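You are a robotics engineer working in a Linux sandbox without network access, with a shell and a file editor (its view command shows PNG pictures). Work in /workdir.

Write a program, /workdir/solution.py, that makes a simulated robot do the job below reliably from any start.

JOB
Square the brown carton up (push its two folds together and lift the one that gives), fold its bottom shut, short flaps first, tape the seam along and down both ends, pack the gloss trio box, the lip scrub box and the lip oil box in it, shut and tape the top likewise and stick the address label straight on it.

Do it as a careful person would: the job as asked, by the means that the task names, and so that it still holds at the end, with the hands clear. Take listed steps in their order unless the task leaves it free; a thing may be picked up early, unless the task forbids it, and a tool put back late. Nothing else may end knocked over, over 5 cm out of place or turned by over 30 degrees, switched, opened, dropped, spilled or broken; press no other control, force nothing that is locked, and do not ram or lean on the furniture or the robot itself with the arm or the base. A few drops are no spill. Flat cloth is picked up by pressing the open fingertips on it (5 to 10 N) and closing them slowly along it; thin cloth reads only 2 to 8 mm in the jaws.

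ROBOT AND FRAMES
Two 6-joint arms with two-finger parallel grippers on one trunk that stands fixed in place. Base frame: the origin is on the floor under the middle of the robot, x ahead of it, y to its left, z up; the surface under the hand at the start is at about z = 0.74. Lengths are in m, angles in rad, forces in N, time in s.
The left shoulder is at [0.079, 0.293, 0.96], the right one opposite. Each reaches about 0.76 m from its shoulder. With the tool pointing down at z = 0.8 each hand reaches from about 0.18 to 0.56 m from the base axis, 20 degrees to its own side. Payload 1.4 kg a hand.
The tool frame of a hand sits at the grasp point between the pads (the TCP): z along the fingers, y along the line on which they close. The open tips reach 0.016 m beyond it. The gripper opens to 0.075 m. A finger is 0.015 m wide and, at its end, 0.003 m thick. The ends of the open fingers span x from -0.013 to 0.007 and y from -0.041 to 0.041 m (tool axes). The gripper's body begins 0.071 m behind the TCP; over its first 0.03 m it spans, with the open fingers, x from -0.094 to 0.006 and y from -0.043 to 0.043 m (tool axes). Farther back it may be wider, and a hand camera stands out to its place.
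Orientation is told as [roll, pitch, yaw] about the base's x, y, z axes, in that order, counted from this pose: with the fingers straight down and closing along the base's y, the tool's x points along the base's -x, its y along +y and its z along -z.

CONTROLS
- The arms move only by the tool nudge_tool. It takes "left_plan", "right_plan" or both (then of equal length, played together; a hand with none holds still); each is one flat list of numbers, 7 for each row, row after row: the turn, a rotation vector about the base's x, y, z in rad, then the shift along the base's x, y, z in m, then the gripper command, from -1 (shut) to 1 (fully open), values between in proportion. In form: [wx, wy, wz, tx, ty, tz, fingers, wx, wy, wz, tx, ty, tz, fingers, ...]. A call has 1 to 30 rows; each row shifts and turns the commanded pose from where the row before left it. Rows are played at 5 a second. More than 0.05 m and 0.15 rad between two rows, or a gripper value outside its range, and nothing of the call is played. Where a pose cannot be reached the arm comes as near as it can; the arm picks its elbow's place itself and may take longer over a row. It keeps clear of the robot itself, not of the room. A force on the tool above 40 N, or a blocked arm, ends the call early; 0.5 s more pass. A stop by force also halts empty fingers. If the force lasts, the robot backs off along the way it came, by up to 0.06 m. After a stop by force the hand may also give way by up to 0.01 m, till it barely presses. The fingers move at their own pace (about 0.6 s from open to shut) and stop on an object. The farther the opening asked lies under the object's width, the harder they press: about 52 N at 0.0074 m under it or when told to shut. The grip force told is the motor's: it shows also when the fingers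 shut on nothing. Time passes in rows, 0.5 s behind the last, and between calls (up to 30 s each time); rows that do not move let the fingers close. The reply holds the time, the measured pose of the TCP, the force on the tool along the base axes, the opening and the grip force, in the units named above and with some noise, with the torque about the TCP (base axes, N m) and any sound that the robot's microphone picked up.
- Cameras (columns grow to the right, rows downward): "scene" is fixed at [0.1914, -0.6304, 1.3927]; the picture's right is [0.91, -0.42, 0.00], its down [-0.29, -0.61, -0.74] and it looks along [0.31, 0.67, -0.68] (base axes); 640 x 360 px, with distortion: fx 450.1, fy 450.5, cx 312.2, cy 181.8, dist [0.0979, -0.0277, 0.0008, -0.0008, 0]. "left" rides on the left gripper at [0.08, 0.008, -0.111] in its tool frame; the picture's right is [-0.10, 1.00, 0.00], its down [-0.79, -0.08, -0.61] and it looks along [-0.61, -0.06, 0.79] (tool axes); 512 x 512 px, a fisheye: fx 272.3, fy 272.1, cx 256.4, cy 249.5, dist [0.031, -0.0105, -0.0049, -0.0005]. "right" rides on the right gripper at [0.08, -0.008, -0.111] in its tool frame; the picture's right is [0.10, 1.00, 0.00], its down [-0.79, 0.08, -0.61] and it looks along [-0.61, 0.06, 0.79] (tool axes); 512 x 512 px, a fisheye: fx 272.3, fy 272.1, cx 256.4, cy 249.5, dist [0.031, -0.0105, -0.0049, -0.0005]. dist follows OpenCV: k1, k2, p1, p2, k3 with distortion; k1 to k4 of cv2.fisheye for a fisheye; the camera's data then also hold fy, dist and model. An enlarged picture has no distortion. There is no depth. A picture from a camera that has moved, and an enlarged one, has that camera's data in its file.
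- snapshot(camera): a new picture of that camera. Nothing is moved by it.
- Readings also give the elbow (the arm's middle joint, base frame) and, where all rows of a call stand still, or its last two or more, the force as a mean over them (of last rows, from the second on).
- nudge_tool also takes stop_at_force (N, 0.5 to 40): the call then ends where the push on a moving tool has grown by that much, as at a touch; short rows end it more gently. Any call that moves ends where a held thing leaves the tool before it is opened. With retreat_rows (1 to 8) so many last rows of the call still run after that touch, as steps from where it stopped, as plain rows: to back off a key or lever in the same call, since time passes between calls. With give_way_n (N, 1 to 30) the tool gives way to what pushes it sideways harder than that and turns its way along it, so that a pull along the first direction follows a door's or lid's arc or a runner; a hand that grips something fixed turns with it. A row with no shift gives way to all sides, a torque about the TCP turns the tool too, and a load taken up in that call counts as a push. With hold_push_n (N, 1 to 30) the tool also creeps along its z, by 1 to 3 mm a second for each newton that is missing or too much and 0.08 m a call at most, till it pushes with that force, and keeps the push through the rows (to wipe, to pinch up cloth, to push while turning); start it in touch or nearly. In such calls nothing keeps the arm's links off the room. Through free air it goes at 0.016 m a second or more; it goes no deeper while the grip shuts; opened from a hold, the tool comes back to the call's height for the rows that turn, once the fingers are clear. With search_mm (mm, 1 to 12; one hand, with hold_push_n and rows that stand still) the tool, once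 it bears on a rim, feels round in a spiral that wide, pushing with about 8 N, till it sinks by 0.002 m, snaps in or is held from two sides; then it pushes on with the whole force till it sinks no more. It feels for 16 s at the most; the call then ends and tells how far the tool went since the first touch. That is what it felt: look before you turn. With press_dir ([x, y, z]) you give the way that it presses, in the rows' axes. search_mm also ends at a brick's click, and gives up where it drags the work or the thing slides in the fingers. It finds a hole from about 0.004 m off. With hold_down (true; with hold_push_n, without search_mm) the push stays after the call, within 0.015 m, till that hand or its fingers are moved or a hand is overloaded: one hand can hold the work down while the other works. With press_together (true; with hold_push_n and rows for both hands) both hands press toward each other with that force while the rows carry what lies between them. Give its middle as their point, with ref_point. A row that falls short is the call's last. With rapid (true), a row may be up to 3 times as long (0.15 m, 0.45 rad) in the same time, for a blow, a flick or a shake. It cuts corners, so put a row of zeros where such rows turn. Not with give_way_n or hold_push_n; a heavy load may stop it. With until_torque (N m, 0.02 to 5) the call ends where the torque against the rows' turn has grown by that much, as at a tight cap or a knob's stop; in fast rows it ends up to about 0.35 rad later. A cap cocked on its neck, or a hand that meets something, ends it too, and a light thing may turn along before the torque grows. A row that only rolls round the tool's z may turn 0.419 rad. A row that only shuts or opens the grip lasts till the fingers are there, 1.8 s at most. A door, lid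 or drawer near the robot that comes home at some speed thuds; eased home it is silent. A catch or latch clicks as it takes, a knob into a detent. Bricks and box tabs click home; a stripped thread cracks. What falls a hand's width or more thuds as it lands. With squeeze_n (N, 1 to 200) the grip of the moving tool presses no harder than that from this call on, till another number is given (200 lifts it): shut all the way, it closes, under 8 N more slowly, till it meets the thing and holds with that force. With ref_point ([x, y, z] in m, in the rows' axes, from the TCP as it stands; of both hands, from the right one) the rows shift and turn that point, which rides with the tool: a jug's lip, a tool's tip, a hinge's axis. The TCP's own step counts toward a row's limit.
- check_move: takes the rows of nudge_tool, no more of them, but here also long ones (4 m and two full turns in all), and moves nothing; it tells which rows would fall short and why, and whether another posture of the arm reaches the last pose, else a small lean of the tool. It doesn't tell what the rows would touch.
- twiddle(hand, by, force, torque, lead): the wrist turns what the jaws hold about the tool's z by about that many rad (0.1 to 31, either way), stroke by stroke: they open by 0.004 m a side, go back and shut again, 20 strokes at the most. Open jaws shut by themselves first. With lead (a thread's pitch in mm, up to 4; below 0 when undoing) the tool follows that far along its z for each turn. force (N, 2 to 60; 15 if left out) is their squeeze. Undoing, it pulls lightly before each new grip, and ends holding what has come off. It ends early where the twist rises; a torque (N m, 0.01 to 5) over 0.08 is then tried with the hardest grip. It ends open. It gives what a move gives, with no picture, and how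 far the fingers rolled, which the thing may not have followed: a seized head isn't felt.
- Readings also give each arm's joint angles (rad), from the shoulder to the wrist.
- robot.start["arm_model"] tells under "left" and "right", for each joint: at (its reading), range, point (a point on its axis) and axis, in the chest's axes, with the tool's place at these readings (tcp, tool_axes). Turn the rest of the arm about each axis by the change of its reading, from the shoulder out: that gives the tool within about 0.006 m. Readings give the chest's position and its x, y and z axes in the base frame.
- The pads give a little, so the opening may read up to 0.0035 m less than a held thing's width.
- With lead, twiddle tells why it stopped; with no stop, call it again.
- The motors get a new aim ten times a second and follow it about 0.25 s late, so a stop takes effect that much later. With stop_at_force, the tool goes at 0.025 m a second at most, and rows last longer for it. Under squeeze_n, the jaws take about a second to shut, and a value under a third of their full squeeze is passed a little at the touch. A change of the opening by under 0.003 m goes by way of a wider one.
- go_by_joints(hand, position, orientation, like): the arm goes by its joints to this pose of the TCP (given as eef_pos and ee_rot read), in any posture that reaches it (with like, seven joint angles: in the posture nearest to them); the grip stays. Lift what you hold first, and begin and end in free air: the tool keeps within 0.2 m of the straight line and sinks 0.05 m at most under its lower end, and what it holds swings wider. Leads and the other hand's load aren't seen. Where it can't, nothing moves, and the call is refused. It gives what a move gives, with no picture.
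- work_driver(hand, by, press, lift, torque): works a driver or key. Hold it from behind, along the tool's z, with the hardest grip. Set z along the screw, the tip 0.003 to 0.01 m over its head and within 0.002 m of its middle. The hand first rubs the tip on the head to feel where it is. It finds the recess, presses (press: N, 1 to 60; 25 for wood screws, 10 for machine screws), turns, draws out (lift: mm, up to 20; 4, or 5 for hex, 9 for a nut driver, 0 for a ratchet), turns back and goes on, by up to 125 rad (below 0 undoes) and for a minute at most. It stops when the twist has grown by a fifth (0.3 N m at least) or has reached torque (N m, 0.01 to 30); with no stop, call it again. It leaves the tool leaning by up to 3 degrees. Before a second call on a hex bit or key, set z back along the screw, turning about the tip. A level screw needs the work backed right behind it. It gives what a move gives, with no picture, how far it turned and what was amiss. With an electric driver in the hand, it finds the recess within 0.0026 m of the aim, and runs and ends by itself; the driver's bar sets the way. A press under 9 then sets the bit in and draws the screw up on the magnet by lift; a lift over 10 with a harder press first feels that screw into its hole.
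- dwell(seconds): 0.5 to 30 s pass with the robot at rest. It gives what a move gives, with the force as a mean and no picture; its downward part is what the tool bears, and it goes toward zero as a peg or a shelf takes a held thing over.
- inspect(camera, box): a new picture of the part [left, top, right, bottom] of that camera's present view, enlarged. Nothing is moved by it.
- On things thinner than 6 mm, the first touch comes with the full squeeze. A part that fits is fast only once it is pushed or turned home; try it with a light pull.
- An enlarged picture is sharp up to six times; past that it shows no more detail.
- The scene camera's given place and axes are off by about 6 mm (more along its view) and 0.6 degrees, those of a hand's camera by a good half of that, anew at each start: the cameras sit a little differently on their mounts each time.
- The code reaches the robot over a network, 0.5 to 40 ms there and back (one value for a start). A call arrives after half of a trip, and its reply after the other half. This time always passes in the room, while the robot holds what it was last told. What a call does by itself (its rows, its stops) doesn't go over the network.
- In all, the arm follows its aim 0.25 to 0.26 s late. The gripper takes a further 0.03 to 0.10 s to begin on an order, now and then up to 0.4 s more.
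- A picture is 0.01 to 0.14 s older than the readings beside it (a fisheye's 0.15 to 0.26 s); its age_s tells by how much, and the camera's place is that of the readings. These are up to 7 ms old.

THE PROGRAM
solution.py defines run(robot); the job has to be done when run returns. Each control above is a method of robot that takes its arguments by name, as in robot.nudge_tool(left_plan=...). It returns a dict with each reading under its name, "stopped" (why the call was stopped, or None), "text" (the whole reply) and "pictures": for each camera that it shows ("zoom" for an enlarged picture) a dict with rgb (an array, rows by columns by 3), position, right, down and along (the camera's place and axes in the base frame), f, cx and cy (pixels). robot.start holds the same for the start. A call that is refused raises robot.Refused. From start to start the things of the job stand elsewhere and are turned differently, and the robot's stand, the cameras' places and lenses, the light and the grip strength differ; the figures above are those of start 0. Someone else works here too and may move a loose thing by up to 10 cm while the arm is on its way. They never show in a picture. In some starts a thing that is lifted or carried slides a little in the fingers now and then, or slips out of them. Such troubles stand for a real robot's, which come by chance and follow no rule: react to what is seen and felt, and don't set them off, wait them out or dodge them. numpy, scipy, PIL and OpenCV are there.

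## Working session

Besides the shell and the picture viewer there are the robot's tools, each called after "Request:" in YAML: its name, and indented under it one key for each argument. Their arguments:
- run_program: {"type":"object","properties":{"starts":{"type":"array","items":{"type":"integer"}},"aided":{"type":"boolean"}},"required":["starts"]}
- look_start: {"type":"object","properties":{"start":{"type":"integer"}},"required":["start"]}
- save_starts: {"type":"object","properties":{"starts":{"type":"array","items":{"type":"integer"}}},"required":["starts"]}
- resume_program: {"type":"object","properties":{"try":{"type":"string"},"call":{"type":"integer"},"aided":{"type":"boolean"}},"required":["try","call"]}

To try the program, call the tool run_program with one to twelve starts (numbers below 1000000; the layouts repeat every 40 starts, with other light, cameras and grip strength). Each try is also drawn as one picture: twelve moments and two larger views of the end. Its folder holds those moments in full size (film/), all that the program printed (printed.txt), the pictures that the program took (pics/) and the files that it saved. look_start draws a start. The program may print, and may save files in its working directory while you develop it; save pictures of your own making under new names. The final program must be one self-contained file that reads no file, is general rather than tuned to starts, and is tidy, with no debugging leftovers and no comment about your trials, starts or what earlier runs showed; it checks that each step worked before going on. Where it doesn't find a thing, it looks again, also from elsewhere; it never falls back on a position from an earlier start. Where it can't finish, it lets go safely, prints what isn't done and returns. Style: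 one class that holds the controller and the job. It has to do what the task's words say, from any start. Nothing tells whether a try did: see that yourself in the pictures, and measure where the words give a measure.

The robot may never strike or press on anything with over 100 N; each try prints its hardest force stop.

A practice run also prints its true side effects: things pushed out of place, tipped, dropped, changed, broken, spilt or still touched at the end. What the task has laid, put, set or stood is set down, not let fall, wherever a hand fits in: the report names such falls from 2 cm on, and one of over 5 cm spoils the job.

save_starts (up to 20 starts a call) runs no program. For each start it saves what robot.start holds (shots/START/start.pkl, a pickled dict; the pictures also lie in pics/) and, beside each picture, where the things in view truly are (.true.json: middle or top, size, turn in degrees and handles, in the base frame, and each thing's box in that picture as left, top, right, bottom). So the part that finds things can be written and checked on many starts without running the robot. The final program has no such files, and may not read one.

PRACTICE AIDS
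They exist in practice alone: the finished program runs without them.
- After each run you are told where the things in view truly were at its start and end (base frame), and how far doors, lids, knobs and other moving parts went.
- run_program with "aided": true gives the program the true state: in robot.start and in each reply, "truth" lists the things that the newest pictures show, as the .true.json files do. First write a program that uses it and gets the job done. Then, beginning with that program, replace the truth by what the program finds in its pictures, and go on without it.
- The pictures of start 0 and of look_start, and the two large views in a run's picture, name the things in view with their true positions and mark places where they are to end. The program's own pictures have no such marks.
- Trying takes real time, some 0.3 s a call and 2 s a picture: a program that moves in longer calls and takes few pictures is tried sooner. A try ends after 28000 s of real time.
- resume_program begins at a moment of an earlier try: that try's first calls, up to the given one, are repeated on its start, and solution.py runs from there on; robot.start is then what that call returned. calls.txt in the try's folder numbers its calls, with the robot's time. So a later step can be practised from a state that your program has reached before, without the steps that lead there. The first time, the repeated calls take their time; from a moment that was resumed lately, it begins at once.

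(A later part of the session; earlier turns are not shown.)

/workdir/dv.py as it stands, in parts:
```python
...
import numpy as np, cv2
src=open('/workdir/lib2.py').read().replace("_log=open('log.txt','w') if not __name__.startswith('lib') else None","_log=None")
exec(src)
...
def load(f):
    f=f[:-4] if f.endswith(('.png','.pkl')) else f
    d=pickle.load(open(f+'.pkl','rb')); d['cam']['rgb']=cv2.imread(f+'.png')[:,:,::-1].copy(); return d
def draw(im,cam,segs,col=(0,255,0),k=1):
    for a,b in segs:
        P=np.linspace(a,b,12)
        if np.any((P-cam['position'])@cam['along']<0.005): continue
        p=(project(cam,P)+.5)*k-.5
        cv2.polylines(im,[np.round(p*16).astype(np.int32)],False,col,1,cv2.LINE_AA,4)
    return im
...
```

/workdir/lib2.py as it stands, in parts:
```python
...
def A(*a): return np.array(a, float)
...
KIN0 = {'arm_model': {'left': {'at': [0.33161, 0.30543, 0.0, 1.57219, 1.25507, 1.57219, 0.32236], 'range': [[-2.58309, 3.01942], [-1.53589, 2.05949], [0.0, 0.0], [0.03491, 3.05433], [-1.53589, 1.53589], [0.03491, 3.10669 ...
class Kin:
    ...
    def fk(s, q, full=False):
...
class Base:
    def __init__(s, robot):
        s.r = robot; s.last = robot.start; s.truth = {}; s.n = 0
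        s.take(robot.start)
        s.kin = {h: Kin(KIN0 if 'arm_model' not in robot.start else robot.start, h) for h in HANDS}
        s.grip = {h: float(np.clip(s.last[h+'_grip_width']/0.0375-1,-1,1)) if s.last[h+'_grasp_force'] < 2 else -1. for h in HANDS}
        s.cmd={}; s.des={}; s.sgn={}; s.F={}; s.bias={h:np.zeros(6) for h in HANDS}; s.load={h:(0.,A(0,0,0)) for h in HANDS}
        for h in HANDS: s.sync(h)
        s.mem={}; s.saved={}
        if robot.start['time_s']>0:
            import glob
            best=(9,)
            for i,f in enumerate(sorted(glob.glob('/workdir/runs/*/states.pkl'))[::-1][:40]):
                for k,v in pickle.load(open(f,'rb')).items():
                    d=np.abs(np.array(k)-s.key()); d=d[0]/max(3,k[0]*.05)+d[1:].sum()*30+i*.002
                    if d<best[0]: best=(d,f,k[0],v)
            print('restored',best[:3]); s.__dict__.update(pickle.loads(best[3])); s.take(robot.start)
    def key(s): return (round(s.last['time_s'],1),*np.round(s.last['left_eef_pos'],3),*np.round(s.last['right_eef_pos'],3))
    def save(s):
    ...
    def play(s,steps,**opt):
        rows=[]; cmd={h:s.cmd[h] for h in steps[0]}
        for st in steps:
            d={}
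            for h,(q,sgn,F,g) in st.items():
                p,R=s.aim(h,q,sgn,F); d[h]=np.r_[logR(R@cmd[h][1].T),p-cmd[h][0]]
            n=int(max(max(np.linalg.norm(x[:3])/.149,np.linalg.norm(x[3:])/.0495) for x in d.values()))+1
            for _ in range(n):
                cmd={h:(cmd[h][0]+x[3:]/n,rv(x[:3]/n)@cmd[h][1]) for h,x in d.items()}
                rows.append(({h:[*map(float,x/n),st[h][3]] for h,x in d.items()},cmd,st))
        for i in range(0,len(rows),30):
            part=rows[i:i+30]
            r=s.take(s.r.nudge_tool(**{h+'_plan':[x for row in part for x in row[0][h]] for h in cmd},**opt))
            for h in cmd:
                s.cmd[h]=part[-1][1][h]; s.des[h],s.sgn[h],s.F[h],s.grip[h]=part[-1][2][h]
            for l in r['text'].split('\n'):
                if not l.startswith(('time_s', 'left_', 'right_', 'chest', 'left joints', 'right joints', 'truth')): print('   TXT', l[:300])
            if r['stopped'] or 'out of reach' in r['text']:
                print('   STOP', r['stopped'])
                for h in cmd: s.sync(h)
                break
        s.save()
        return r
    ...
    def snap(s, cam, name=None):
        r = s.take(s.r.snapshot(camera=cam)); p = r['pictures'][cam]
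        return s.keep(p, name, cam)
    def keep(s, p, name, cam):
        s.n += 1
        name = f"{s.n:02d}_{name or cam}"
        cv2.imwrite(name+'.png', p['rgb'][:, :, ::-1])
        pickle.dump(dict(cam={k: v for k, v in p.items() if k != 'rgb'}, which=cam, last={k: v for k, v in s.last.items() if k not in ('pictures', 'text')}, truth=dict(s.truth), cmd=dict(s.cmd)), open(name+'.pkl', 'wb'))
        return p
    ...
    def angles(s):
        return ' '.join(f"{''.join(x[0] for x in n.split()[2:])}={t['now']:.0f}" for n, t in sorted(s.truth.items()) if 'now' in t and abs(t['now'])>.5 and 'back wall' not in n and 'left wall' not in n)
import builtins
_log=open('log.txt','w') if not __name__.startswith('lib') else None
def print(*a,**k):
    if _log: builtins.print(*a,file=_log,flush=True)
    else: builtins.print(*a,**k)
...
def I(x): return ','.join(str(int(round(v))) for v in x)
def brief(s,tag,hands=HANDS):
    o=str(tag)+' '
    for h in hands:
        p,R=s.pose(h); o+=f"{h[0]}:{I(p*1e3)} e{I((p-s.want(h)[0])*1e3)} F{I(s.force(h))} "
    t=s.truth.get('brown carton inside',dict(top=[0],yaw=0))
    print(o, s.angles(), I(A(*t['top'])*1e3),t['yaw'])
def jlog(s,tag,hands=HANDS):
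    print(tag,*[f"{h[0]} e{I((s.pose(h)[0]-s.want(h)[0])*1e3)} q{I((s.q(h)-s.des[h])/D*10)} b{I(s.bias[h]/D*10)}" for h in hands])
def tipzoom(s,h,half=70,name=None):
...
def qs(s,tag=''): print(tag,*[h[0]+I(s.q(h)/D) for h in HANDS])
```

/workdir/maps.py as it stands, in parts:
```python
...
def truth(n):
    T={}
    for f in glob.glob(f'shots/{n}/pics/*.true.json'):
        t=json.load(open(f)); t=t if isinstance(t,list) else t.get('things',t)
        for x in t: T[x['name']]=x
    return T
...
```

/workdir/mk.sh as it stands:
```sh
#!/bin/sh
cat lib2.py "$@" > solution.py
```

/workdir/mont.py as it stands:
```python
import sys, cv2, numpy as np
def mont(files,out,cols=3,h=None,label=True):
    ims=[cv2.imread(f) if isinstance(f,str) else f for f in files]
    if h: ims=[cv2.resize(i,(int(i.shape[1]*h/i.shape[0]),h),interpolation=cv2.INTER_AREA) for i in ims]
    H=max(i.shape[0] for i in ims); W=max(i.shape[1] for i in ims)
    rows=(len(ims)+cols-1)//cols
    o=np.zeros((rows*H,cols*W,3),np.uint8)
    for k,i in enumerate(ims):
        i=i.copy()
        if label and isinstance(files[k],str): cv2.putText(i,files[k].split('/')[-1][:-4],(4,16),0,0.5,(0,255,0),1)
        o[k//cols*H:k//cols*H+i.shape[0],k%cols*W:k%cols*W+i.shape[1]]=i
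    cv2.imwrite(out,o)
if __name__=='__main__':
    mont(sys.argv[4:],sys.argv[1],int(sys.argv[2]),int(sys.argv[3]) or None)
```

Request:
resume_program:
  try: "028_start26"
  call: 34
  aided: true

```text
start 26: the program ran to its end; ended at 129 s after 25 calls; force stops 1, the hardest at 40 N; side effects: tape gun was pushed out of place; parcel left bottom is still touched; parcel back bottom is still touched; picture: runs/030_start26/film.png
truly, at the start (base frame, m): brown carton middle [0.428, -0.116, 0.742], turned -101.0 degrees; gloss trio box middle [0.338, 0.254, 0.753], turned 96.0 degrees; brown carton inside top [0.384, -0.107, 0.823], turned -101.0 degrees; lip scrub box middle [0.483, 0.357, 0.76], turned -58.0 degrees; lip oil box middle [0.317, 0.119, 0.756], turned 109.0 degrees; address label middle [0.579, 0.162, 0.815], turned -103.0 degrees; brown carton left bottom flap middle [0.348, -0.07, 0.748], turned to 0.0 degrees (shut 90.0, open 0.0); brown carton front bottom flap middle [0.338, -0.099, 0.742], turned to 0.0 degrees (shut 90.0, open 0.0); brown carton left wall middle [0.434, -0.086, 0.748], turned to 2.0 degrees (shut 90.0, open 0.0); brown carton back bottom flap middle [0.308, -0.256, 0.751], turned to 0.0 degrees (shut 90.0, open 0.0); brown carton back wall middle [0.398, -0.273, 0.751], turned to 178.0 degrees (shut 90.0, open 0.0); brown carton right bottom flap middle [0.307, -0.286, 0.745], turned to -0.0 degrees (shut 90.0, open 0.0); brown carton left top flap middle [0.52, -0.103, 0.748], turned to 0.0 degrees (shut 90.0, open 0.0); brown carton front top flap middle [0.518, -0.133, 0.742], turned to 0.0 degrees (shut 90.0, open 0.0); brown carton right wall middle [0.392, -0.303, 0.745], turned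 to 2.0 degrees (shut 90.0, open 0.0); label feeder middle [0.604, 0.156, 0.777], turned -103.0 degrees
truly, at the end (base frame, m): brown carton middle [0.37, -0.161, 0.871], turned -46.0 degrees; gloss trio box middle [0.338, 0.254, 0.753], turned 96.0 degrees; lip scrub box middle [0.483, 0.357, 0.76], turned -58.0 degrees; lip oil box middle [0.317, 0.119, 0.756], turned 109.0 degrees; brown carton back bottom flap middle [0.485, -0.057, 0.962], turned to 13.5 degrees (shut 90.0, open 0.0); brown carton left bottom flap middle [0.381, -0.055, 0.916], turned to 92.9 degrees (shut 90.0, open 0.0); brown carton back wall middle [0.492, -0.051, 0.871], turned to 91.6 degrees (shut 90.0, open 0.0); red tape gun middle [0.471, -0.635, 0.769], turned 29.0 degrees; brown carton left wall middle [0.354, -0.025, 0.871], turned to 88.4 degrees (shut 90.0, open 0.0); brown carton right bottom flap middle [0.481, -0.157, 0.921], turned to 85.4 degrees (shut 90.0, open 0.0); brown carton front bottom flap middle [0.371, -0.16, 0.963], turned to 1.5 degrees (shut 90.0, open 0.0); brown carton back top flap middle [0.492, -0.05, 0.78], turned to -1.3 degrees (shut 90.0, open 0.0); brown carton left top flap middle [0.354, -0.025, 0.784], turned to -0.0 degrees (shut 90.0, open 0.0); brown carton right wall middle [0.508, -0.187, 0.871], turned to 88.4 degrees (shut 90.0, open 0.0); brown carton front top flap middle [0.37, -0.16, 0.78], turned to 0.7 degrees (shut 90.0, open 0.0); brown carton right top flap middle [0.508, -0.187, 0.784], turned to 0.0 degrees (shut 90.0, open 0.0)
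truly, parts that move: brown carton left bottom flap turns from 90 (shut) to 0 (open) degrees: 0 at the start, 0 to 149.4 on the way, 92.9 at the end; brown carton front bottom flap turns from 90 (shut) to 0 (open) degrees: 0 at the start, -1.5 to 9.8 on the way, 1.5 at the end; brown carton left wall turns from 90 (shut) to 0 (open) degrees: 2 at the start, 2 to 92 on the way, 88.4 at the end; brown carton back bottom flap turns from 90 (shut) to 0 (open) degrees: 0 at the start, -1.3 to 26.3 on the way, 13.5 at the end; brown carton back wall turns from 90 (shut) to 0 (open) degrees: 178 at the start, 88 to 178 on the way, 91.6 at the end; brown carton right bottom flap turns from 90 (shut) to 0 (open) degrees: -0 at the start, -0 to 142 on the way, 85.4 at the end; brown carton left top flap turns from 90 (shut) to 0 (open) degrees: 0 at the start, 0 to 0 on the way, -0 at the end; brown carton front top flap turns from 90 (shut) to 0 (open) degrees: 0 at the start, 0 to 1.8 on the way, 0.7 at the end
```

```bash
cd /workdir; R=$(ls -d runs/* | tail -1); cat $R/log.txt; ls $R/film
```

```text
restored (np.float64(0.062000000000000055), '/workdir/runs/028_start26/states.pkl', 88.8)
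   tube 11 399,-79,871 u -2,-100,0 w 0,0,-100 res 2.8
UNREACHABLE left [ 0.4814 -0.0313  1.0331] [ 33.  58.  10.  88.  61. -52.] 0.027671183243676303
 l33,53,19,84,61,-52 r17,-29,128,49,70,107
UNREACH left [ 0.473  -0.0264  1.012 ] 0.0023 [ 33.  57.  14.  86.  61. -53.]
UNREACH left [ 0.4772 -0.0289  1.0026] 0.0056 [ 33.  61.   8.  88.  61. -53.]
UNREACH left [ 0.4814 -0.0313  0.9931] 0.0111 [ 33.  64.   5.  88.  61. -53.]
near l:479,-30,991 e-2,2,1 F-2,1,0 r:289,-130,991 e-2,-1,-2 F-1,-1,3  bbf=-1 fbf=-2 ftf=1 lbf=90 rbf=86 rw=88 395,-75,916 -89.0
0,0 7.0 7.0 l:472,-34,988 e6,-3,-5 F5,-2,0 r:302,-131,986 e-4,-2,-6 F-4,1,-3  bbf=-1 fbf=-2 ftf=1 lbf=90 rbf=86 rw=88 395,-75,916 -89.0
15,20 8.2 7.8 l:454,-23,984 e3,8,-9 F11,-2,3 r:322,-133,982 e-5,-3,-9 F-7,-1,-2  bbf=4 fbf=6 ftf=1 lbf=90 rbf=86 rw=88 395,-75,916 -89.0
30,45 8.2 8.0 l:443,-23,981 e7,7,-7 F9,2,2 r:332,-134,961 e-18,-4,-19 F-11,-2,3  bbf=11 fbf=10 lbf=90 rbf=86 rw=88 405,-89,916 -72.0
40,70 8.8 7.9 l:437,-24,979 e10,6,-4 F12,1,7 r:327,-140,924 e-40,-9,-35 F-6,-1,4  bbf=14 fbf=3 ftf=1 lbf=90 rbf=86 rw=88 405,-89,916 -72.0
45,90 9.8 4.0 l:431,-24,976 e9,5,-4 F12,1,8 r:325,-139,908 e-47,-8,-31 F-7,-2,6  bbf=19 fbf=4 ftf=2 lbf=90 rbf=86 rw=88 405,-89,916 -72.0
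60,90 10.5 2.0 l:427,-25,972 e16,4,4 F12,2,11 r:326,-138,908 e-46,-8,-30 F-8,0,5  bbf=26 fbf=4 ftf=1 lbf=90 rbf=87 rw=89 405,-89,916 -72.0
75,90 12.0 2.0 l:431,-24,962 e27,6,7 F9,2,11 r:328,-138,908 e-45,-8,-30 F-6,-2,4  bbf=26 fbf=4 ftf=1 lbf=90 rbf=87 rw=89 405,-89,916 -72.0
90,90 12.0 2.0 l:439,-20,951 e39,9,12 F8,0,14 r:331,-139,908 e-41,-8,-30 F-5,-1,2  bbf=23 fbf=2 lbf=90 rbf=87 rw=88 405,-89,916 -72.0
hold l:439,-19,948 e38,10,9 F6,0,17 r:333,-139,908 e-39,-8,-31 F-5,-1,2  bbf=23 fbf=2 lbf=90 rbf=87 rw=88 405,-89,916 -72.0
   tube 11 411,-92,871 u 35,-94,0 w 0,0,-100 res 1.8
right off l:441,-18,948 e41,11,8 F4,0,19 r:360,-182,979 e-11,-1,-10 F-2,0,-4  bbf=23 fbf=4 lbf=90 rbf=86 rw=92 405,-89,916 -72.0
   tube 11 419,-99,872 u 43,-90,1 w 0,-1,-100 res 2.4
   TXT stops so far: 1, the hardest at 40 N
   TXT stopped in row 3 (left hand): the force on the tool passed its limit at 40 N (the readings are from after the stop); the commanded pose is now the measured one
   STOP stopped in row 3 (left hand): the force on the tool passed its limit at 40 N (the readings are from after the stop); the commanded pose is now the measured one
   TXT stops so far: 1, the hardest at 40 N
   TXT stopped in row 3 (left hand): the held thing left the tool; the commanded pose is now the measured one
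   STOP stopped in row 3 (left hand): the held thing left the tool; the commanded pose is now the measured one
 l37,30,78,44,73,-48 r-3,-4,120,46,65,86
   TXT stops so far: 1, the hardest at 40 N
   TXT stops so far: 1, the hardest at 40 N
at gun r:422,-603,798 e5,5,34 F-4,10,10  bbf=14 btf=-1 fbf=2 ftf=1 lbf=93 rbf=85 rw=88 429,-104,916 -46.0
   TXT stops so far: 1, the hardest at 40 N
width 0.0002 39.5
shut r:411,-606,779 e-6,2,15 F1,1,5  bbf=14 btf=-1 fbf=2 ftf=1 lbf=93 rbf=85 rw=88 429,-104,916 -46.0
UNREACH right [ 0.4171 -0.608   0.8276] 0.0032 [-53.  79.  22.  88.  61.  30.]
UNREACH right [ 0.4171 -0.608   0.8367] 0.0167 [-53.  79.  18.  88.  61.  30.]
UNREACH right [ 0.4171 -0.608   0.8458] 0.0266 [-53.  79.  16.  88.  61.  30.]
UNREACH right [ 0.4171 -0.608   0.8549] 0.0328 [-53.  78.  15.  88.  61.  30.]
UNREACH right [ 0.4171 -0.608   0.864 ] 0.0439 [-53.  76.  18.  88.  61.  30.]
   TXT stops so far: 1, the hardest at 40 N
lifted r:422,-622,849 e-6,1,-11 F1,-2,-2  bbf=14 btf=-1 fbf=2 ftf=1 lbf=93 rbf=85 rw=88 429,-104,916 -46.0
 r e-6,1,-11 q-5,-30,86,-46,-2,-19 b0,0,0,0,0,0
{'name': 'red tape gun', 'centre': [0.471, -0.635, 0.769], 'size': [0.307, 0.125, 0.058], 'yaw': 29.0, 'tilt': 0, 'foot_top_z': [0.74, 0.798], 'handles': [[0.398, -0.696, 0.769]]} [-0.03, -0.14, 0.04]
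00_51s.png
01_60s.png
02_65s.png
03_71s.png
04_85s.png
05_96s.png
06_102s.png
07_108s.png
08_112s.png
09_121s.png
10_127s.png
11_129s.png
```

View /workdir/runs/030_start26/film.png

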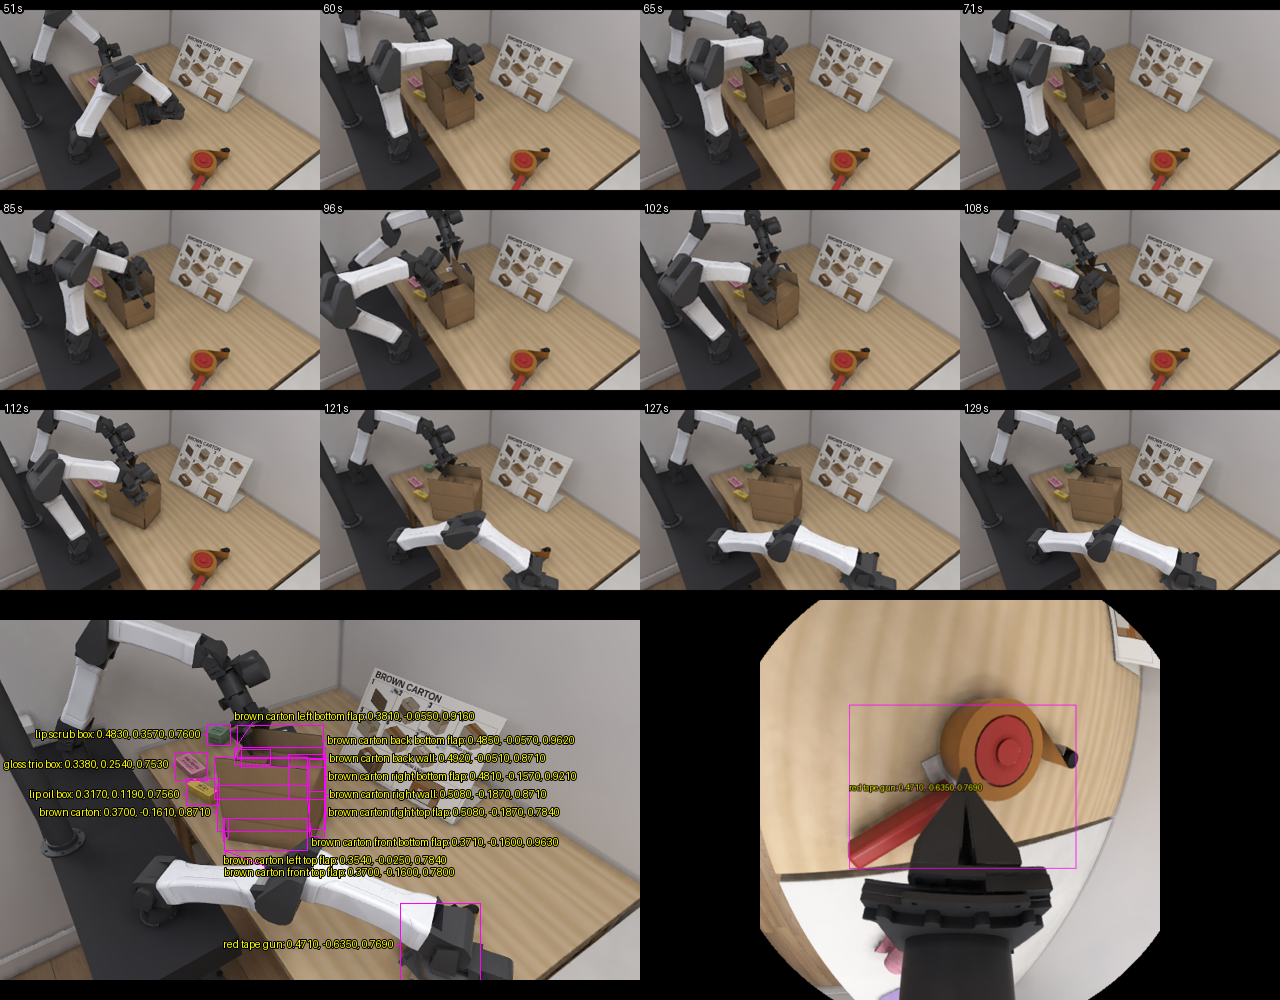

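```bash
cd /workdir; cat runs/028_start26/log.txt | cut -c1-170; cat runs/027_start26/log.txt | cut -c1-170 | head -12; python3 - <<'E'
from dv import *
k=Kin(KIN0,'right')
for q in (A(0,0,90,0,90,0)*D,A(0,0,0,0,90,0)*D):
    p,R,J,P=k.fk(q,True); print(p,R,P,J[3:].T,sep='\n')
k=Kin(KIN0,'left'); p,R,J,P=k.fk(A(0,0,90,0,90,0)*D,True); print(p,R,P,J[3:].T,sep='\n')
E
```

```text
restored (np.float64(0.12200000000000011), '/workdir/runs/026_start26/states.pkl', 53.2)
   tube 11 397,-79,871 u 0,-100,0 w 0,0,-100 res 2.4
 l30,12,90,56,71,-58 r4,5,98,67,63,-85
touch l:393,46,993 e-2,1,-2 F-4,3,-2 r:392,-203,994 e-2,-1,0 F-2,-2,-1  ftf=1 lbf=2 rbf=2 rw=88 395,-75,916 -89.0
15 6.0 6.0 l:395,30,991 e0,1,-3 F-6,9,-2 r:390,-186,993 e-4,-1,-1 F-3,-4,0  ftf=1 lbf=13 rbf=14 rw=88 395,-75,916 -89.0
30 6.1 6.1 l:392,12,980 e-3,0,-9 F-4,8,0 r:390,-166,983 e-5,3,-5 F0,-6,3  ftf=2 lbf=32 rbf=34 rw=87 395,-75,916 -89.0
45 5.3 5.0 l:391,1,972 e-4,3,-8 F-3,7,1 r:390,-156,976 e-4,-1,-4 F0,-4,4  ftf=2 lbf=46 rbf=45 rw=87 395,-75,916 -89.0
60 4.6 4.5 l:390,-7,962 e-4,7,-6 F1,4,5 r:391,-145,962 e-4,-2,-6 F1,-3,5  ftf=2 lbf=60 rbf=60 rw=87 395,-75,916 -89.0
75 4.2 3.8 l:391,-12,951 e-4,10,-2 F2,2,8 r:392,-140,950 e-3,-4,-3 F-1,-3,6  bbf=-1 fbf=-1 ftf=1 lbf=74 rbf=73 rw=87 395,-75,916 -89.0
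90 4.4 3.4 l:392,-13,932 e-3,12,-5 F1,2,7 r:392,-138,934 e-3,-6,-2 F0,-2,5  bbf=-1 fbf=-2 ftf=1 lbf=102 rbf=90 rw=88 395,-75,916 -89.0
105 3.4 2.9 l:397,-22,917 e2,3,-2 F1,-2,5 r:393,-140,918 e-1,-7,-2 F0,1,5  bbf=-1 fbf=-2 ftf=1 lbf=116 rbf=108 rw=88 395,-75,916 -89.0
120 2.8 2.1 l:394,-18,901 e-1,1,-3 F0,-2,3 r:395,-137,905 e0,1,2 F0,1,4  bbf=-1 fbf=-2 ftf=1 lbf=130 rbf=117 rw=88 395,-75,916 -89.0
130 2.1 2.5 l:393,-15,891 e-2,-1,-3 F2,-5,3 r:392,-144,894 e-2,-1,1 F0,3,5  bbf=-1 fbf=-2 ftf=1 lbf=138 rbf=128 rw=88 395,-75,916 -89.0
140 2.0 2.6 l:392,-8,880 e-3,-1,-5 F3,-6,1 r:392,-152,884 e-2,-2,-1 F0,3,4  bbf=-1 fbf=-2 ftf=1 lbf=149 rbf=140 rw=88 395,-75,916 -89.0
 l41,27,96,33,75,-48 r20,11,116,34,67,-69
held l:392,-8,880 e-3,-1,-5 F4,-6,0 r:392,-153,883 e-2,-3,-2 F0,2,4  bbf=-1 fbf=-1 ftf=1 lbf=149 rbf=142 rw=88 395,-75,916 -89.0
free l:397,60,1015 e2,-1,-1 F4,-3,2 r:395,-218,1013 e1,0,-3 F0,1,-3  bbf=-1 fbf=-1 ftf=1 lbf=90 rbf=86 rw=88 395,-75,916 -89.0
   tube 11 399,-79,871 u -2,-100,0 w 0,0,-100 res 2.6
restored (np.float64(0.1200000000000001), '/workdir/runs/026_start26/states.pkl', 53.2)
   tube 11 397,-79,871 u 0,-100,0 w 0,0,-100 res 2.4
 l30,12,91,55,70,-59 r4,5,99,66,63,-86
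touch l:395,46,990 e0,0,0 F-4,3,-2 r:392,-205,990 e-2,-2,0 F-1,-2,0  ftf=1 lbf=2 rbf=1 rw=88 398,-75,916 -90.0
20 l:394,29,989 e-1,4,0 F-6,8,0 r:391,-190,987 e-4,-8,-2 F-3,-4,0  ftf=1 lbf=13 rbf=12 rw=88 397,-76,916 -90.0
45 l:396,21,968 e1,20,-10 F-3,11,0 r:390,-168,974 e-4,-9,-4 F0,-6,6  bbf=-2 ftf=2 lbf=22 rbf=41 rw=84 395,-76,916 -90.0
70 l:398,20,949 e3,35,-9 F2,8,8 r:389,-159,954 e-5,-17,-4 F0,-6,8  bbf=-4 fbf=-1 ftf=2 lbf=26 rbf=65 rw=86 394,-84,916 -90.0
90 l:405,22,940 e10,43,3 F4,7,14 r:398,-157,947 e4,-21,10 F0,-6,16  bbf=-7 btf=7 fbf=-1 ftf=2 lbf=29 rbf=72 rw=86 403,-85,916 -90.0
115 l:410,4,931 e16,23,20 F1,3,18 r:388,-154,902 e-6,-15,-10 F0,0,5  bbf=-1 btf=7 fbf=-1 ftf=-2 lbf=26 rbf=115 rw=88 403,-110,916 -92.0
135 l:412,5,931 e17,13,38 F0,2,16 r:386,-161,883 e-8,-13,-10 F1,0,3  bbf=-1 btf=7 fbf=-1 ftf=-3 lbf=23 rbf=127 rw=89 404,-114,916 -92.0
 l40,22,93,36,78,-48 r20,11,115,38,69,-68
free l:396,62,1013 e1,0,-3 F5,-3,2 r:394,-220,1013 e0,-1,-3 F0,1,-3  bbf=-1 btf=7 fbf=-1 lbf=12 rbf=76 rw=88 397,-144,916 -89.0
[ 0.5654 -0.2999  1.2399]
[[-0.     -0.0003  1.    ]
 [-0.      1.      0.0003]
 [-1.     -0.     -0.    ]]
[[ 0.06   -0.3001  0.919 ]
 [ 0.08   -0.3     0.9599]
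 [ 0.08   -0.3     1.2239]
 [ 0.3251 -0.3     1.2839]
 [ 0.399  -0.3     1.3234]
 [ 0.4344 -0.3     1.2839]]
[[ 0.      0.      1.    ]
 [-0.0003  1.      0.    ]
 [-0.0003  1.      0.    ]
 [-0.0003  1.      0.    ]
 [-0.0001 -0.     -1.    ]
 [ 1.      0.0003 -0.0001]]
[ 0.064  -0.3001  1.7092]
[[ 1.     -0.0003  0.    ]
 [ 0.0003  1.     -0.    ]
 [-0.      0.      1.    ]]
[[ 0.06   -0.3001  0.919 ]
 [ 0.08   -0.3     0.9599]
 [ 0.08   -0.3     1.2239]
 [ 0.02   -0.3001  1.4689]
 [-0.0195 -0.3001  1.5429]
 [ 0.02   -0.3001  1.5782]]
[[ 0.      0.      1.    ]
 [-0.0003  1.      0.    ]
 [-0.0003  1.      0.    ]
 [-0.0003  1.      0.    ]
 [ 1.      0.0003 -0.0001]
 [ 0.0001 -0.      1.    ]]
[0.5651 0.3002 1.24  ]
[[ 0.0001 -0.0005  1.    ]
 [-0.0001  1.      0.0005]
 [-1.     -0.0001  0.0001]]
[[0.0598 0.2999 0.919 ]
 [0.0798 0.2999 0.9599]
 [0.0798 0.2999 1.2239]
 [0.3247 0.3    1.2839]
 [0.3988 0.3001 1.3234]
 [0.434  0.3001 1.2839]]
[[ 0.      0.     -1.    ]
 [-0.0005  1.      0.    ]
 [-0.0005  1.      0.    ]
 [-0.0005  1.     -0.    ]
 [-0.0001 -0.      1.    ]
 [-1.     -0.0005 -0.0001]]
```

```bash
cd /workdir; cat > lib3.py <<'E'
import numpy as np, cv2, json, pickle
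from collections import namedtuple
from scipy.spatial.transform import Rotation as Rot
np.set_printoptions(precision=4, suppress=True, linewidth=200)
R0 = np.diag([-1., 1., -1.])
EX, EY, EZ = np.eye(3)
D = np.pi/180
HANDS = ('left', 'right')
OTHER = {'left': 'right', 'right': 'left'}
TABLE = .74
def rv(v): return cv2.Rodrigues(np.asarray(v, float))[0]
def logR(R): return Rot.from_matrix(R).as_rotvec()
def unit(v): v = np.asarray(v, float); return v/np.linalg.norm(v, axis=-1, keepdims=True)
def ori(roll=0, pitch=0, yaw=0): return Rot.from_euler('xyz', [roll, pitch, yaw]).as_matrix() @ R0
def A(*a): return np.array(a, float)
def cs(a): return np.cos(a*D), np.sin(a*D)
def heading(a): return A(*cs(a), 0)
def frame_zy(z, y):
    z = unit(z); y = unit(y - z*(y @ z)); return np.c_[np.cross(y, z), y, z]
def frame_zx(z, x):
    z = unit(z); x = unit(x - z*(x @ z)); return np.c_[x, np.cross(z, x), z]
def dot(a, b): return (a*b).sum(-1)

ROOT = {'left': A(.06, .3, .96), 'right': A(.06, -.3, .96)}
UPPER, FORE, BEND, LINK, HAND, OFFSET = .264, .2523, 13.76*D, .0739, .1664, .044
LIMITS = np.array([[-140, 140], [-88, 118], [14, 175], [-88, 88], [2, 178], [-118, 118]])*D
def fk(h, q):
    """TCP position and axes, and a point on and the direction of each joint's axis."""
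    q1, q2, q3, q4, q5, q6 = np.moveaxis(np.asarray(q, float), -1, 0)[..., None]
    e = np.cos(q1)*EX+np.sin(q1)*EY; n = np.cos(q1)*EY-np.sin(q1)*EX
    lean = lambda a: np.cos(a)*EZ+np.sin(a)*e
    shoulder = ROOT[h]+.02*e; elbow = shoulder+UPPER*lean(q2); wrist = elbow+FORE*lean(q2+q3-BEND)
    d, up = lean(q2+q3+q4), lean(q2+q3+q4-np.pi/2); knuckle = wrist+LINK*d
    z = d*np.sin(q5)+n*np.cos(q5); y0 = n*np.sin(q5)-d*np.cos(q5)
    x, y = y0*np.sin(q6)-up*np.cos(q6), y0*np.cos(q6)+up*np.sin(q6)
    return (knuckle+HAND*z+OFFSET*x, np.stack([x, y, z], -1),
            np.stack([ROOT[h]+0*e, shoulder, elbow, wrist, knuckle, knuckle], -2), np.stack([EZ+0*e, n, n, n, -up, z], -2))
def ik(h, p, R):
    """Joint angles for a pose and their least distance from a limit (below 0: out of reach)."""
    x, z = R[..., 0], R[..., 2]; k = p-HAND*z-OFFSET*x-ROOT[h]
    q1 = np.arctan2(k[..., 1], k[..., 0]); c, s = np.cos(q1)[..., None], np.sin(q1)[..., None]
    e, n = c*EX+s*EY, c*EY-s*EX
    q5 = np.arccos(np.clip(dot(z, n), -1, 1)); a = np.arctan2(-z[..., 2], dot(z, e))+np.pi/2
    r, t = dot(k, e)-.02-LINK*np.sin(a), k[..., 2]-LINK*np.cos(a)
    cg = (r*r+t*t-UPPER**2-FORE**2)/(2*UPPER*FORE); g = np.arccos(np.clip(cg, -1, 1))
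    q2 = np.arctan2(r, t)-np.arctan2(FORE*np.sin(g), UPPER+FORE*np.cos(g))
    up = np.sin(a)[..., None]*EZ-np.cos(a)[..., None]*e
    q = np.stack([q1, q2, g+BEND, a-q2-g-BEND, q5, np.arctan2(dot(R[..., 1], up), -dot(x, up))], -1)
    return q, np.minimum(q-LIMITS[:, 0], LIMITS[:, 1]-q).min(-1)-np.maximum(cg-1, 0)
def jacobian(h, q):
    p, R, P, Z = fk(h, q); return np.vstack([np.cross(Z, p-P).T, Z.T])

FINGER = np.array([[0, .002, .011, .005], [-.005, .003, -.003, .008], [-.002, .005, -.02, .008], [-.022, .005, -.022, .009],
                   [-.006, .01, -.042, .012], [-.024, .01, -.042, .012], [-.045, .01, -.045, .012]])
PALM = np.array([[x, y, -.072, .018] for x in (-.079, -.044, -.009) for y in (-.028, 0, .028)]
                + [[-.044, 0, z, .032] for z in (-.11, -.14, -.17)]+[[.085, 0, -.12, .024], [.035, 0, -.11, .02]])
def balls(h, q, grip=1., held=None):
    """Spheres that cover the arm, the hand and what it holds: centres (..., n, 3) and radii."""
    p, R, P, Z = fk(h, q); f = FINGER+A(0, .01875*(grip+1), 0, 0)
    T = np.vstack([f, f*A(1, -1, 1, 1), PALM]+([] if held is None else [held]))
    t = np.linspace(.2, 1, 5)[:, None]
    C = [p[..., None, :]+T[:, :3] @ np.swapaxes(R, -1, -2), (P[..., 4, :]-.06*Z[..., 4, :])[..., None, :]]
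    C += [P[..., i:i+1, :]*(1-t)+P[..., i+1:i+2, :]*t for i in (2, 1)]
    return np.concatenate(C, -2), np.r_[T[:, 3], .04, [.042]*5, [.05]*5]
Box = namedtuple('Box', 'c R half')
def box_gap(b, C):
    d = np.abs((C-b.c) @ b.R)-b.half
    return np.linalg.norm(np.maximum(d, 0), axis=-1)+np.minimum(d.max(-1), 0)
def ball_gap(a, b):
    return (np.linalg.norm(a[0][..., :, None, :]-b[0][..., None, :, :], axis=-1)-a[1][:, None]-b[1]).min((-1, -2))

def project(cam, P):
    P = np.asarray(P, float) - cam['position']
    x, y, z = P @ cam['right'], P @ cam['down'], P @ cam['along']
    m = cam.get('model'); k = cam.get('dist')
    if m == 'fisheye':
        r = np.hypot(x, y) + 1e-12; t = np.arctan2(r, z); t2 = t*t
        g = t*(1+t2*(k[0]+t2*(k[1]+t2*(k[2]+t2*k[3]))))/r
        x, y = x*g, y*g
    else:
        x, y = x/z, y/z
        if m == 'radial':
            r2 = x*x+y*y; g = 1+r2*(k[0]+r2*(k[1]+r2*k[4]))
            x, y = x*g+2*k[2]*x*y+k[3]*(r2+2*x*x), y*g+k[2]*(r2+2*y*y)+2*k[3]*x*y
    return np.stack([cam['cx']+cam['f']*x, cam['cy']+cam.get('fy', cam['f'])*y], -1)
def rays(cam, px):
    px = np.asarray(px, float)
    x = (px[..., 0]-cam['cx'])/cam['f']; y = (px[..., 1]-cam['cy'])/cam.get('fy', cam['f'])
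    m = cam.get('model'); k = cam.get('dist'); z = np.ones_like(x)
    if m == 'fisheye':
        r = np.hypot(x, y)+1e-12; t = r.copy()
        for _ in range(8):
            t2 = t*t; t = r/(1+t2*(k[0]+t2*(k[1]+t2*(k[2]+t2*k[3]))))
        x, y, z = x/r*np.sin(t), y/r*np.sin(t), np.cos(t)
    elif m == 'radial':
        x0, y0 = x, y
        for _ in range(8):
            r2 = x*x+y*y; g = 1+r2*(k[0]+r2*(k[1]+r2*k[4]))
            x, y = (x0-2*k[2]*x*y-k[3]*(r2+2*x*x))/g, (y0-k[2]*(r2+2*y*y)-2*k[3]*x*y)/g
    d = x[..., None]*np.asarray(cam['right'])+y[..., None]*np.asarray(cam['down'])+z[..., None]*np.asarray(cam['along'])
    return d/np.linalg.norm(d, axis=-1, keepdims=True)
def on_plane(cam, px, z):
    d = rays(cam, px); o = np.asarray(cam['position'])
    return o + d*((z-o[2])/d[..., 2])[..., None]

KP = A(80, 80, 80, 10, 10, 10)
FRIC = A(.45, 1.25, .9, 1.0, .85, .85)*D
TIP = A(0, 0, .016)
# TCP pose, grip command, and the force F that the tool is to exert at its point `at`
W = namedtuple('W', 'p R g F at', defaults=(None, None, None, None, TIP))
Step = namedtuple('Step', 'q way wrench g')
def tip(p, R, g=None, F=None, at=TIP): return W(p-R @ at, R, g, F, at)
def shifted(w, d): return w._replace(p=w.p+d)
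def seq(*L): return {h: [x[h] for x in L] for h in L[0]}
class Base:
    def __init__(s, robot):
        s.r = robot; s.last = robot.start; s.truth = {}; s.n = 0; s.rng = np.random.default_rng(0)
        s.take(robot.start)
        s.now = {h: Step(None, None, None, float(np.clip(s.last[h+'_grip_width']/0.0375-1, -1, 1)) if s.last[h+'_grasp_force'] < 2 else -1.) for h in HANDS}
        s.cmd = {}; s.load = {h: (0., A(0, 0, 0)) for h in HANDS}; s.held = {h: None for h in HANDS}
        s.room = {'table': Box(A(.6, 0, TABLE-.1), np.eye(3), A(1, 2, .1)), 'trunk': Box(A(-.06, 0, .87), np.eye(3), A(.2, .2, .025)), 'mast': Box(A(-.1, 0, 1.3), np.eye(3), A(.06, .06, .5))}
        for h in HANDS: s.sync(h)
        s.mem = {}; s.saved = {}
        if robot.start['time_s'] > 0:
            import glob
            best = (1.5, None)
            for i, f in enumerate(sorted(glob.glob('/workdir/runs/*/states3.pkl'))[::-1][:60]):
                for k, v in pickle.load(open(f, 'rb')).items():
                    d = np.abs(np.array(k)-s.key()); d = d[0]/max(3, k[0]*.05)+d[1:].sum()*30+i*.002
                    if d < best[0]: best = (d, f, k[0], v)
            print('restored', best[:3])
            if best[1]:
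                st = pickle.loads(best[3]); st['now'] = {h: Step(*v) for h, v in st['now'].items()}; st['room'] = {k: Box(*v) for k, v in st['room'].items()}
                s.__dict__.update(st); s.take(robot.start)
    def key(s): return (round(s.last['time_s'], 1), *np.round(s.last['left_eef_pos'], 3), *np.round(s.last['right_eef_pos'], 3))
    def save(s):
        st = {k: getattr(s, k) for k in ('cmd', 'load', 'held', 'mem', 'truth')}
        st['now'] = {h: tuple(v) for h, v in s.now.items()}; st['room'] = {k: tuple(v) for k, v in s.room.items()}
        s.saved[s.key()] = pickle.dumps(st); pickle.dump(s.saved, open('states3.pkl', 'wb'))
    def wait(s, t): s.take(s.r.dwell(seconds=t)); s.save()
    def sync(s, h):
        s.cmd[h] = s.pose(h); s.now[h] = Step(s.q(h), np.zeros(6), np.zeros(6), s.now[h].g)
    def take(s, r):
        if 'left_eef_pos' in r: s.last = r
        for t in r.get('truth', []) or []: s.truth[t['name']] = t
        return r
    def pose(s, h): return np.array(s.last[h+'_eef_pos']), ori(*s.last[h+'_ee_rot'])
    def want(s, h): return W(*fk(h, s.now[h].q)[:2])
    def lag(s, h, at=TIP):
        w = s.want(h); p, R = s.pose(h); return w.p+w.R @ at-p-R @ at
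    def q(s, h): return ik(h, *s.pose(h))[0]
    def force(s, h): return np.array(s.last[h+'_force'])
    def aim(s, h, st):
        m, at = s.load[h]; R = fk(h, st.q)[1]
        tau = jacobian(h, st.q).T @ (st.wrench+m*np.r_[EZ, np.cross(R @ at, EZ)])
        return fk(h, np.clip(st.q+FRIC*st.way+tau/KP, LIMITS[:, 0]+.005, LIMITS[:, 1]-.005))[:2]
    def step(s, before, q, wrench, g): return Step(q, np.clip(before.way+(q-before.q)/(.15*D), -1, 1), wrench, g)
    def move(s, left=None, right=None, v=0.1, w=0.6, hold=1, **opt):
        paths = {h: (p if isinstance(p, list) else [p]) for h, p in zip(HANDS, (left, right)) if p is not None}
        cur = {h: s.now[h] for h in paths}; steps = []
        for i in range(max(map(len, paths.values()))):
            seg = {}; n = 1
            for h, path in paths.items():
                wp = path[min(i, len(path)-1)]; p0, Ra = fk(h, cur[h].q)[:2]
                p, R = p0 if wp.p is None else wp.p, Ra if wp.R is None else wp.R
                F = np.zeros(3) if wp.F is None else np.array(wp.F, float); wrench = np.r_[F, np.cross(R @ wp.at, F)]
                a, d = logR(R @ Ra.T), p+R @ wp.at-p0-Ra @ wp.at
                seg[h] = (p0+Ra @ wp.at, Ra, d, a, wp.at, cur[h].wrench, wrench, cur[h].g if wp.g is None else float(wp.g))
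                n = max(n, np.linalg.norm(d)/(v/5), np.linalg.norm(a)/(w/5), np.linalg.norm(F-cur[h].wrench[:3])/4)
            n = int(np.ceil(n-1e-6))
            for t in np.arange(1, n+1)/n:
                for h, (p0, Ra, d, a, at, w0, w1, g) in seg.items():
                    R = rv(a*t) @ Ra; q, m = ik(h, p0+d*t-R @ at, R)
                    if m < -2*D: raise RuntimeError(f'the {h} arm cannot reach {p0+d*t} {I(q/D)}')
                    cur[h] = s.step(cur[h], q, w0+(w1-w0)*t, g)
                steps.append(dict(cur))
        return s.play(steps+[steps[-1]]*hold, **opt)
    def play(s, steps, **opt):
        rows = []; cmd = {h: s.cmd[h] for h in steps[0]}
        for st in steps:
            d = {}
            for h in st:
                p, R = s.aim(h, st[h]); d[h] = np.r_[logR(R @ cmd[h][1].T), p-cmd[h][0]]
            n = int(max(max(np.linalg.norm(x[:3])/.149, np.linalg.norm(x[3:])/.0495) for x in d.values()))+1
            for _ in range(n):
                cmd = {h: (cmd[h][0]+x[3:]/n, rv(x[:3]/n) @ cmd[h][1]) for h, x in d.items()}
                rows.append(({h: [*map(float, x/n), st[h].g] for h, x in d.items()}, cmd, st))
        for i in range(0, len(rows), 30):
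            part = rows[i:i+30]
            r = s.take(s.r.nudge_tool(**{h+'_plan': [x for row in part for x in row[0][h]] for h in cmd}, **opt))
            s.cmd.update(part[-1][1]); s.now.update(part[-1][2])
            for l in r['text'].split('\n'):
                if not l.startswith(('time_s', 'left_', 'right_', 'chest', 'left joints', 'right joints', 'truth', 'stops so far')): print('   TXT', l[:300])
            if r['stopped'] or 'out of reach' in r['text']:
                for h in cmd: s.sync(h)
                s.save()
                if 'stop_at_force' in opt: return r
                raise RuntimeError('stopped: '+str(r['stopped']))
        s.save()
        return r
    def body(s, h, q=None, g=None):
        return balls(h, s.now[h].q if q is None else q, s.now[h].g if g is None else g, s.held[h])
    def gap(s, h, q, g=None, skip=(), other=True):
        """Least distance of the arm in the postures q from the room and from the other arm."""
        C, r = s.body(h, q, g)
        gaps = [(box_gap(b, C)-r).min(-1) for k, b in s.room.items() if not k.startswith(tuple(skip))]
        if other: gaps.append(ball_gap((C, r), s.body(OTHER[h]))-.01)
        return np.min(gaps, 0)
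    def route(s, h, goal, g):
        """Postures by which the arm gets to the goal and keeps off everything."""
        q0 = s.now[h].q; t = np.linspace(0, 1, 14)[:, None]; ends = s.gap(h, np.array([q0, goal]), g)
        def short(*qs):
            Q = np.concatenate([a+(b-a)*t for a, b in zip(qs, qs[1:])]); p = fk(h, Q)[0]
            need = np.minimum(.03, np.minimum(ends[0]+.3*np.linalg.norm(p-p[0], axis=1), ends[1]+.3*np.linalg.norm(p-p[-1], axis=1))-.003)
            return max((need-s.gap(h, Q, g)).max(), 0), sum(np.abs(b-a).max() for a, b in zip(qs, qs[1:]))
        best = (short(q0, goal), [goal]); spread = A(.3, .35, .35, .35, .3, .15)
        for i in range(400):
            if best[0][0] == 0 and (i == 0 or i > 40): break
            if len(best[1]) > 1 and i % 2: base, k = np.array(best[1][:-1]), .3
            else: base, k = q0+(goal-q0)*(A(.5) if i % 4 else A(.1, .9))[:, None]+A(0, -.15, -.1, 0, 0, 0), 1
            via = np.clip(base+k*spread*s.rng.normal(size=base.shape), LIMITS[:, 0]+.1, LIMITS[:, 1]-.1)
            best = min(best, (short(q0, *via, goal), [*via, goal]), key=lambda b: b[0])
        if best[0][0] > .012: raise RuntimeError(f'no free way for the {h} arm {best[0]} {ends}')
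        return best[1]
    def goto(s, left=None, right=None, w=.7):
        for h, wp in zip(HANDS, (left, right)):
            if wp is None: continue
            goal, m = ik(h, wp.p, wp.R)
            if m < 0: raise RuntimeError(f'the {h} arm cannot reach {wp.p} {I(goal/D)}')
            cur = s.now[h]; g = cur.g if wp.g is None else float(wp.g); steps = []
            for q in s.route(h, goal, max(g, cur.g) if s.held[h] is None else g):
                q0 = cur.q; n = int(max(np.abs(q-q0).max()/(w/5), np.linalg.norm(fk(h, q)[0]-fk(h, q0)[0])/(w*.06)))+1
                for t in np.arange(1, n+1)/n:
                    cur = s.step(cur, q0+(q-q0)*t, np.zeros(6), g); steps.append({h: cur})
            s.play(steps+steps[-1:])
    def snap(s, cam, name=None):
        r = s.take(s.r.snapshot(camera=cam)); p = r['pictures'][cam]
        return s.keep(p, name, cam)
    def keep(s, p, name, cam):
        s.n += 1
        name = f"{s.n:02d}_{name or cam}"
        cv2.imwrite(name+'.png', p['rgb'][:, :, ::-1])
        pickle.dump(dict(cam={k: v for k, v in p.items() if k != 'rgb'}, which=cam, last={k: v for k, v in s.last.items() if k not in ('pictures', 'text')}, truth=dict(s.truth), cmd=dict(s.cmd), now={h: tuple(v) for h, v in s.now.items()}), open(name+'.pkl', 'wb'))
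        return p
    def zoom(s, cam, box, name=None):
        r = s.take(s.r.inspect(camera=cam, box=[int(b) for b in box])); return s.keep(r['pictures']['zoom'], name, cam)
    def angles(s):
        return ' '.join(f"{''.join(x[0] for x in n.split()[2:])}={t['now']:.0f}" for n, t in sorted(s.truth.items()) if 'now' in t and abs(t['now']) > 2.5 and 'back wall' not in n and 'left wall' not in n)

def carton_boxes(c, u, up, flaps):
    """Walls and flaps of a standing carton; flaps: (short, long) angles of the upper flaps, None when shut."""
    f = np.cross(EZ, u); R = np.c_[u, f, EZ]; top = up
    B = {'carton': Box(A(c[0], c[1], (TABLE+top)/2), R, A(.114, .084, (top-TABLE)/2))}
    for i, (n, m, a, half, off) in enumerate(((u, f, flaps[0], .08, .11), (-u, f, flaps[0], .08, .11), (f, u, flaps[1], .11, .08), (-f, u, flaps[1], .11, .08))):
        if a is None: continue
        e = EZ*cs(a)[0]-n*cs(a)[1]
        B[f'carton flap {i}'] = Box(A(c[0], c[1], top-.003)+n*(off+.0015)+e*.04, np.c_[m, e, np.cross(m, e)], A(half, .04, .002))
    return B
def set_carton(s, *a):
    s.room = {k: v for k, v in s.room.items() if not k.startswith('carton')}; s.room.update(carton_boxes(*a))
E
python3 - <<'E'
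s=open('lib2.py').read()
i=s.index('import builtins'); t=s[i:]
t=t.replace("e{I((p-s.want(h)[0])*1e3)}","e{I(-s.lag(h)*1e3)}").replace("q{I((s.q(h)-s.des[h])/D*10)} b{I(s.bias[h]/D*10)}","q{I((s.q(h)-s.now[h].q)/D*10)}")
t=t.replace("""    t=s.truth.get('brown carton inside',dict(top=[0],yaw=0))
    print(o, s.angles(), I(A(*t['top'])*1e3),t['yaw'])""","""    print(o, s.angles())""")
t+='''
def true_room(s):
    for k,n in (('feeder','label feeder'),('leaflet','carton leaflet'),('gun','red tape gun'),('box gloss','gloss trio box'),('box scrub','lip scrub box'),('box oil','lip oil box')):
        if n in s.truth: t=s.truth[n]; s.room[k]=Box(A(*t['centre']),rv(EZ*t['yaw']*D),A(*t['size'])/2)
'''
open('dbg.py','w').write(t)
d=open('dv.py').read().replace("open('/workdir/lib2.py').read()","(open('/workdir/lib3.py').read()+open('/workdir/dbg.py').read())"); open('dv.py','w').write(d)
E
printf '#!/bin/sh\ncat lib3.py dbg.py "$@" > solution.py\n' > mk.sh
python3 - <<'E'
from dv import *
import lib2
for h in HANDS:
    k=lib2.Kin(lib2.KIN0,h); rng=np.random.default_rng(0); sg=A(-1,1,1,1,-1,-1) if h=='left' else np.ones(6)
    for i in range(3):
        q=A(0,.3,1.6,.5,1.57,0)+rng.normal(size=6)*.4; p,R=k.fk(q); q2,m=ik(h,p,R); p2,R2=fk(h,q2)[:2]
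        print(I(q/D),I(q2/D),round(m/D),np.abs(p-p2).max().round(6),np.abs(R-R2).max().round(6))
ROL=A(.141,-.050,0)
for c,yaw in (((.439,-.434),4),((.453,-.576),21),((.43,-.481),5)):
    o=A(*c,.769); G=rv(EZ*yaw*D)
    for sl in (-30,-15,0,15,30):
        print(c,sl,[I(ik('right',o+G@A(-.045,-.017,-.005),G@rv(EX*sl*D)@frame_zy(A(np.sin(t*D),0,-np.cos(t*D)),-EY))[0][3:]/D) for t in (-30,-15,0,15,25)])
E
```

```text
3,14,106,31,78,8 -3,14,106,31,102,-8 57 0.0 0.0
30,39,76,0,76,1 -30,39,76,0,104,-1 62 0.0 0.0
-53,12,63,12,77,-7 53,12,63,12,103,7 49 0.0 0.0
3,14,106,31,78,8 3,14,106,31,78,8 57 0.0 0.0
30,39,76,0,76,1 30,39,76,0,76,1 62 0.0 0.0
-53,12,63,12,77,-7 -53,12,63,12,77,-7 49 0.0 0.0
(0.439, -0.434) -30 ['64,123,-178', '37,122,171', '9,118,159', '-21,110,148', '-41,102,142']
(0.439, -0.434) -15 ['67,112,169', '43,109,161', '19,103,154', '-6,95,147', '-24,88,143']
(0.439, -0.434) 0 ['73,103,157', '51,97,152', '30,90,148', '8,81,144', '-8,74,143']
(0.439, -0.434) 15 ['83,94,146', '63,87,143', '43,78,141', '23,69,140', '8,62,141']
(0.439, -0.434) 30 ['96,86,135', '76,78,133', '58,69,133', '39,59,134', '24,52,137']
(0.453, -0.576) -30 ['38,131,136', '16,119,124', '-1,104,115', '-13,87,109', '-19,75,106']
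(0.453, -0.576) -15 ['58,122,132', '39,111,122', '24,96,115', '12,81,110', '6,70,107']
(0.453, -0.576) 0 ['83,115,127', '63,103,119', '49,90,113', '37,76,109', '31,66,107']
(0.453, -0.576) 15 ['107,109,121', '101,97,115', '76,85,111', '63,71,107', '56,62,105']
(0.453, -0.576) 30 ['116,104,115', '111,92,111', '106,80,107', '102,68,105', '86,59,103']
(0.43, -0.481) -30 ['58,126,173', '30,123,160', '3,116,147', '-23,104,137', '-40,95,132']
(0.43, -0.481) -15 ['64,116,161', '40,110,152', '18,102,144', '-5,91,137', '-20,83,134']
(0.43, -0.481) 0 ['73,106,151', '52,99,144', '32,90,139', '13,79,135', '-1,71,134']
(0.43, -0.481) 15 ['86,97,140', '66,89,136', '48,80,133', '30,69,131', '17,61,131']
(0.43, -0.481) 30 ['103,90,130', '83,81,128', '66,71,126', '48,60,126', '36,53,127']
```

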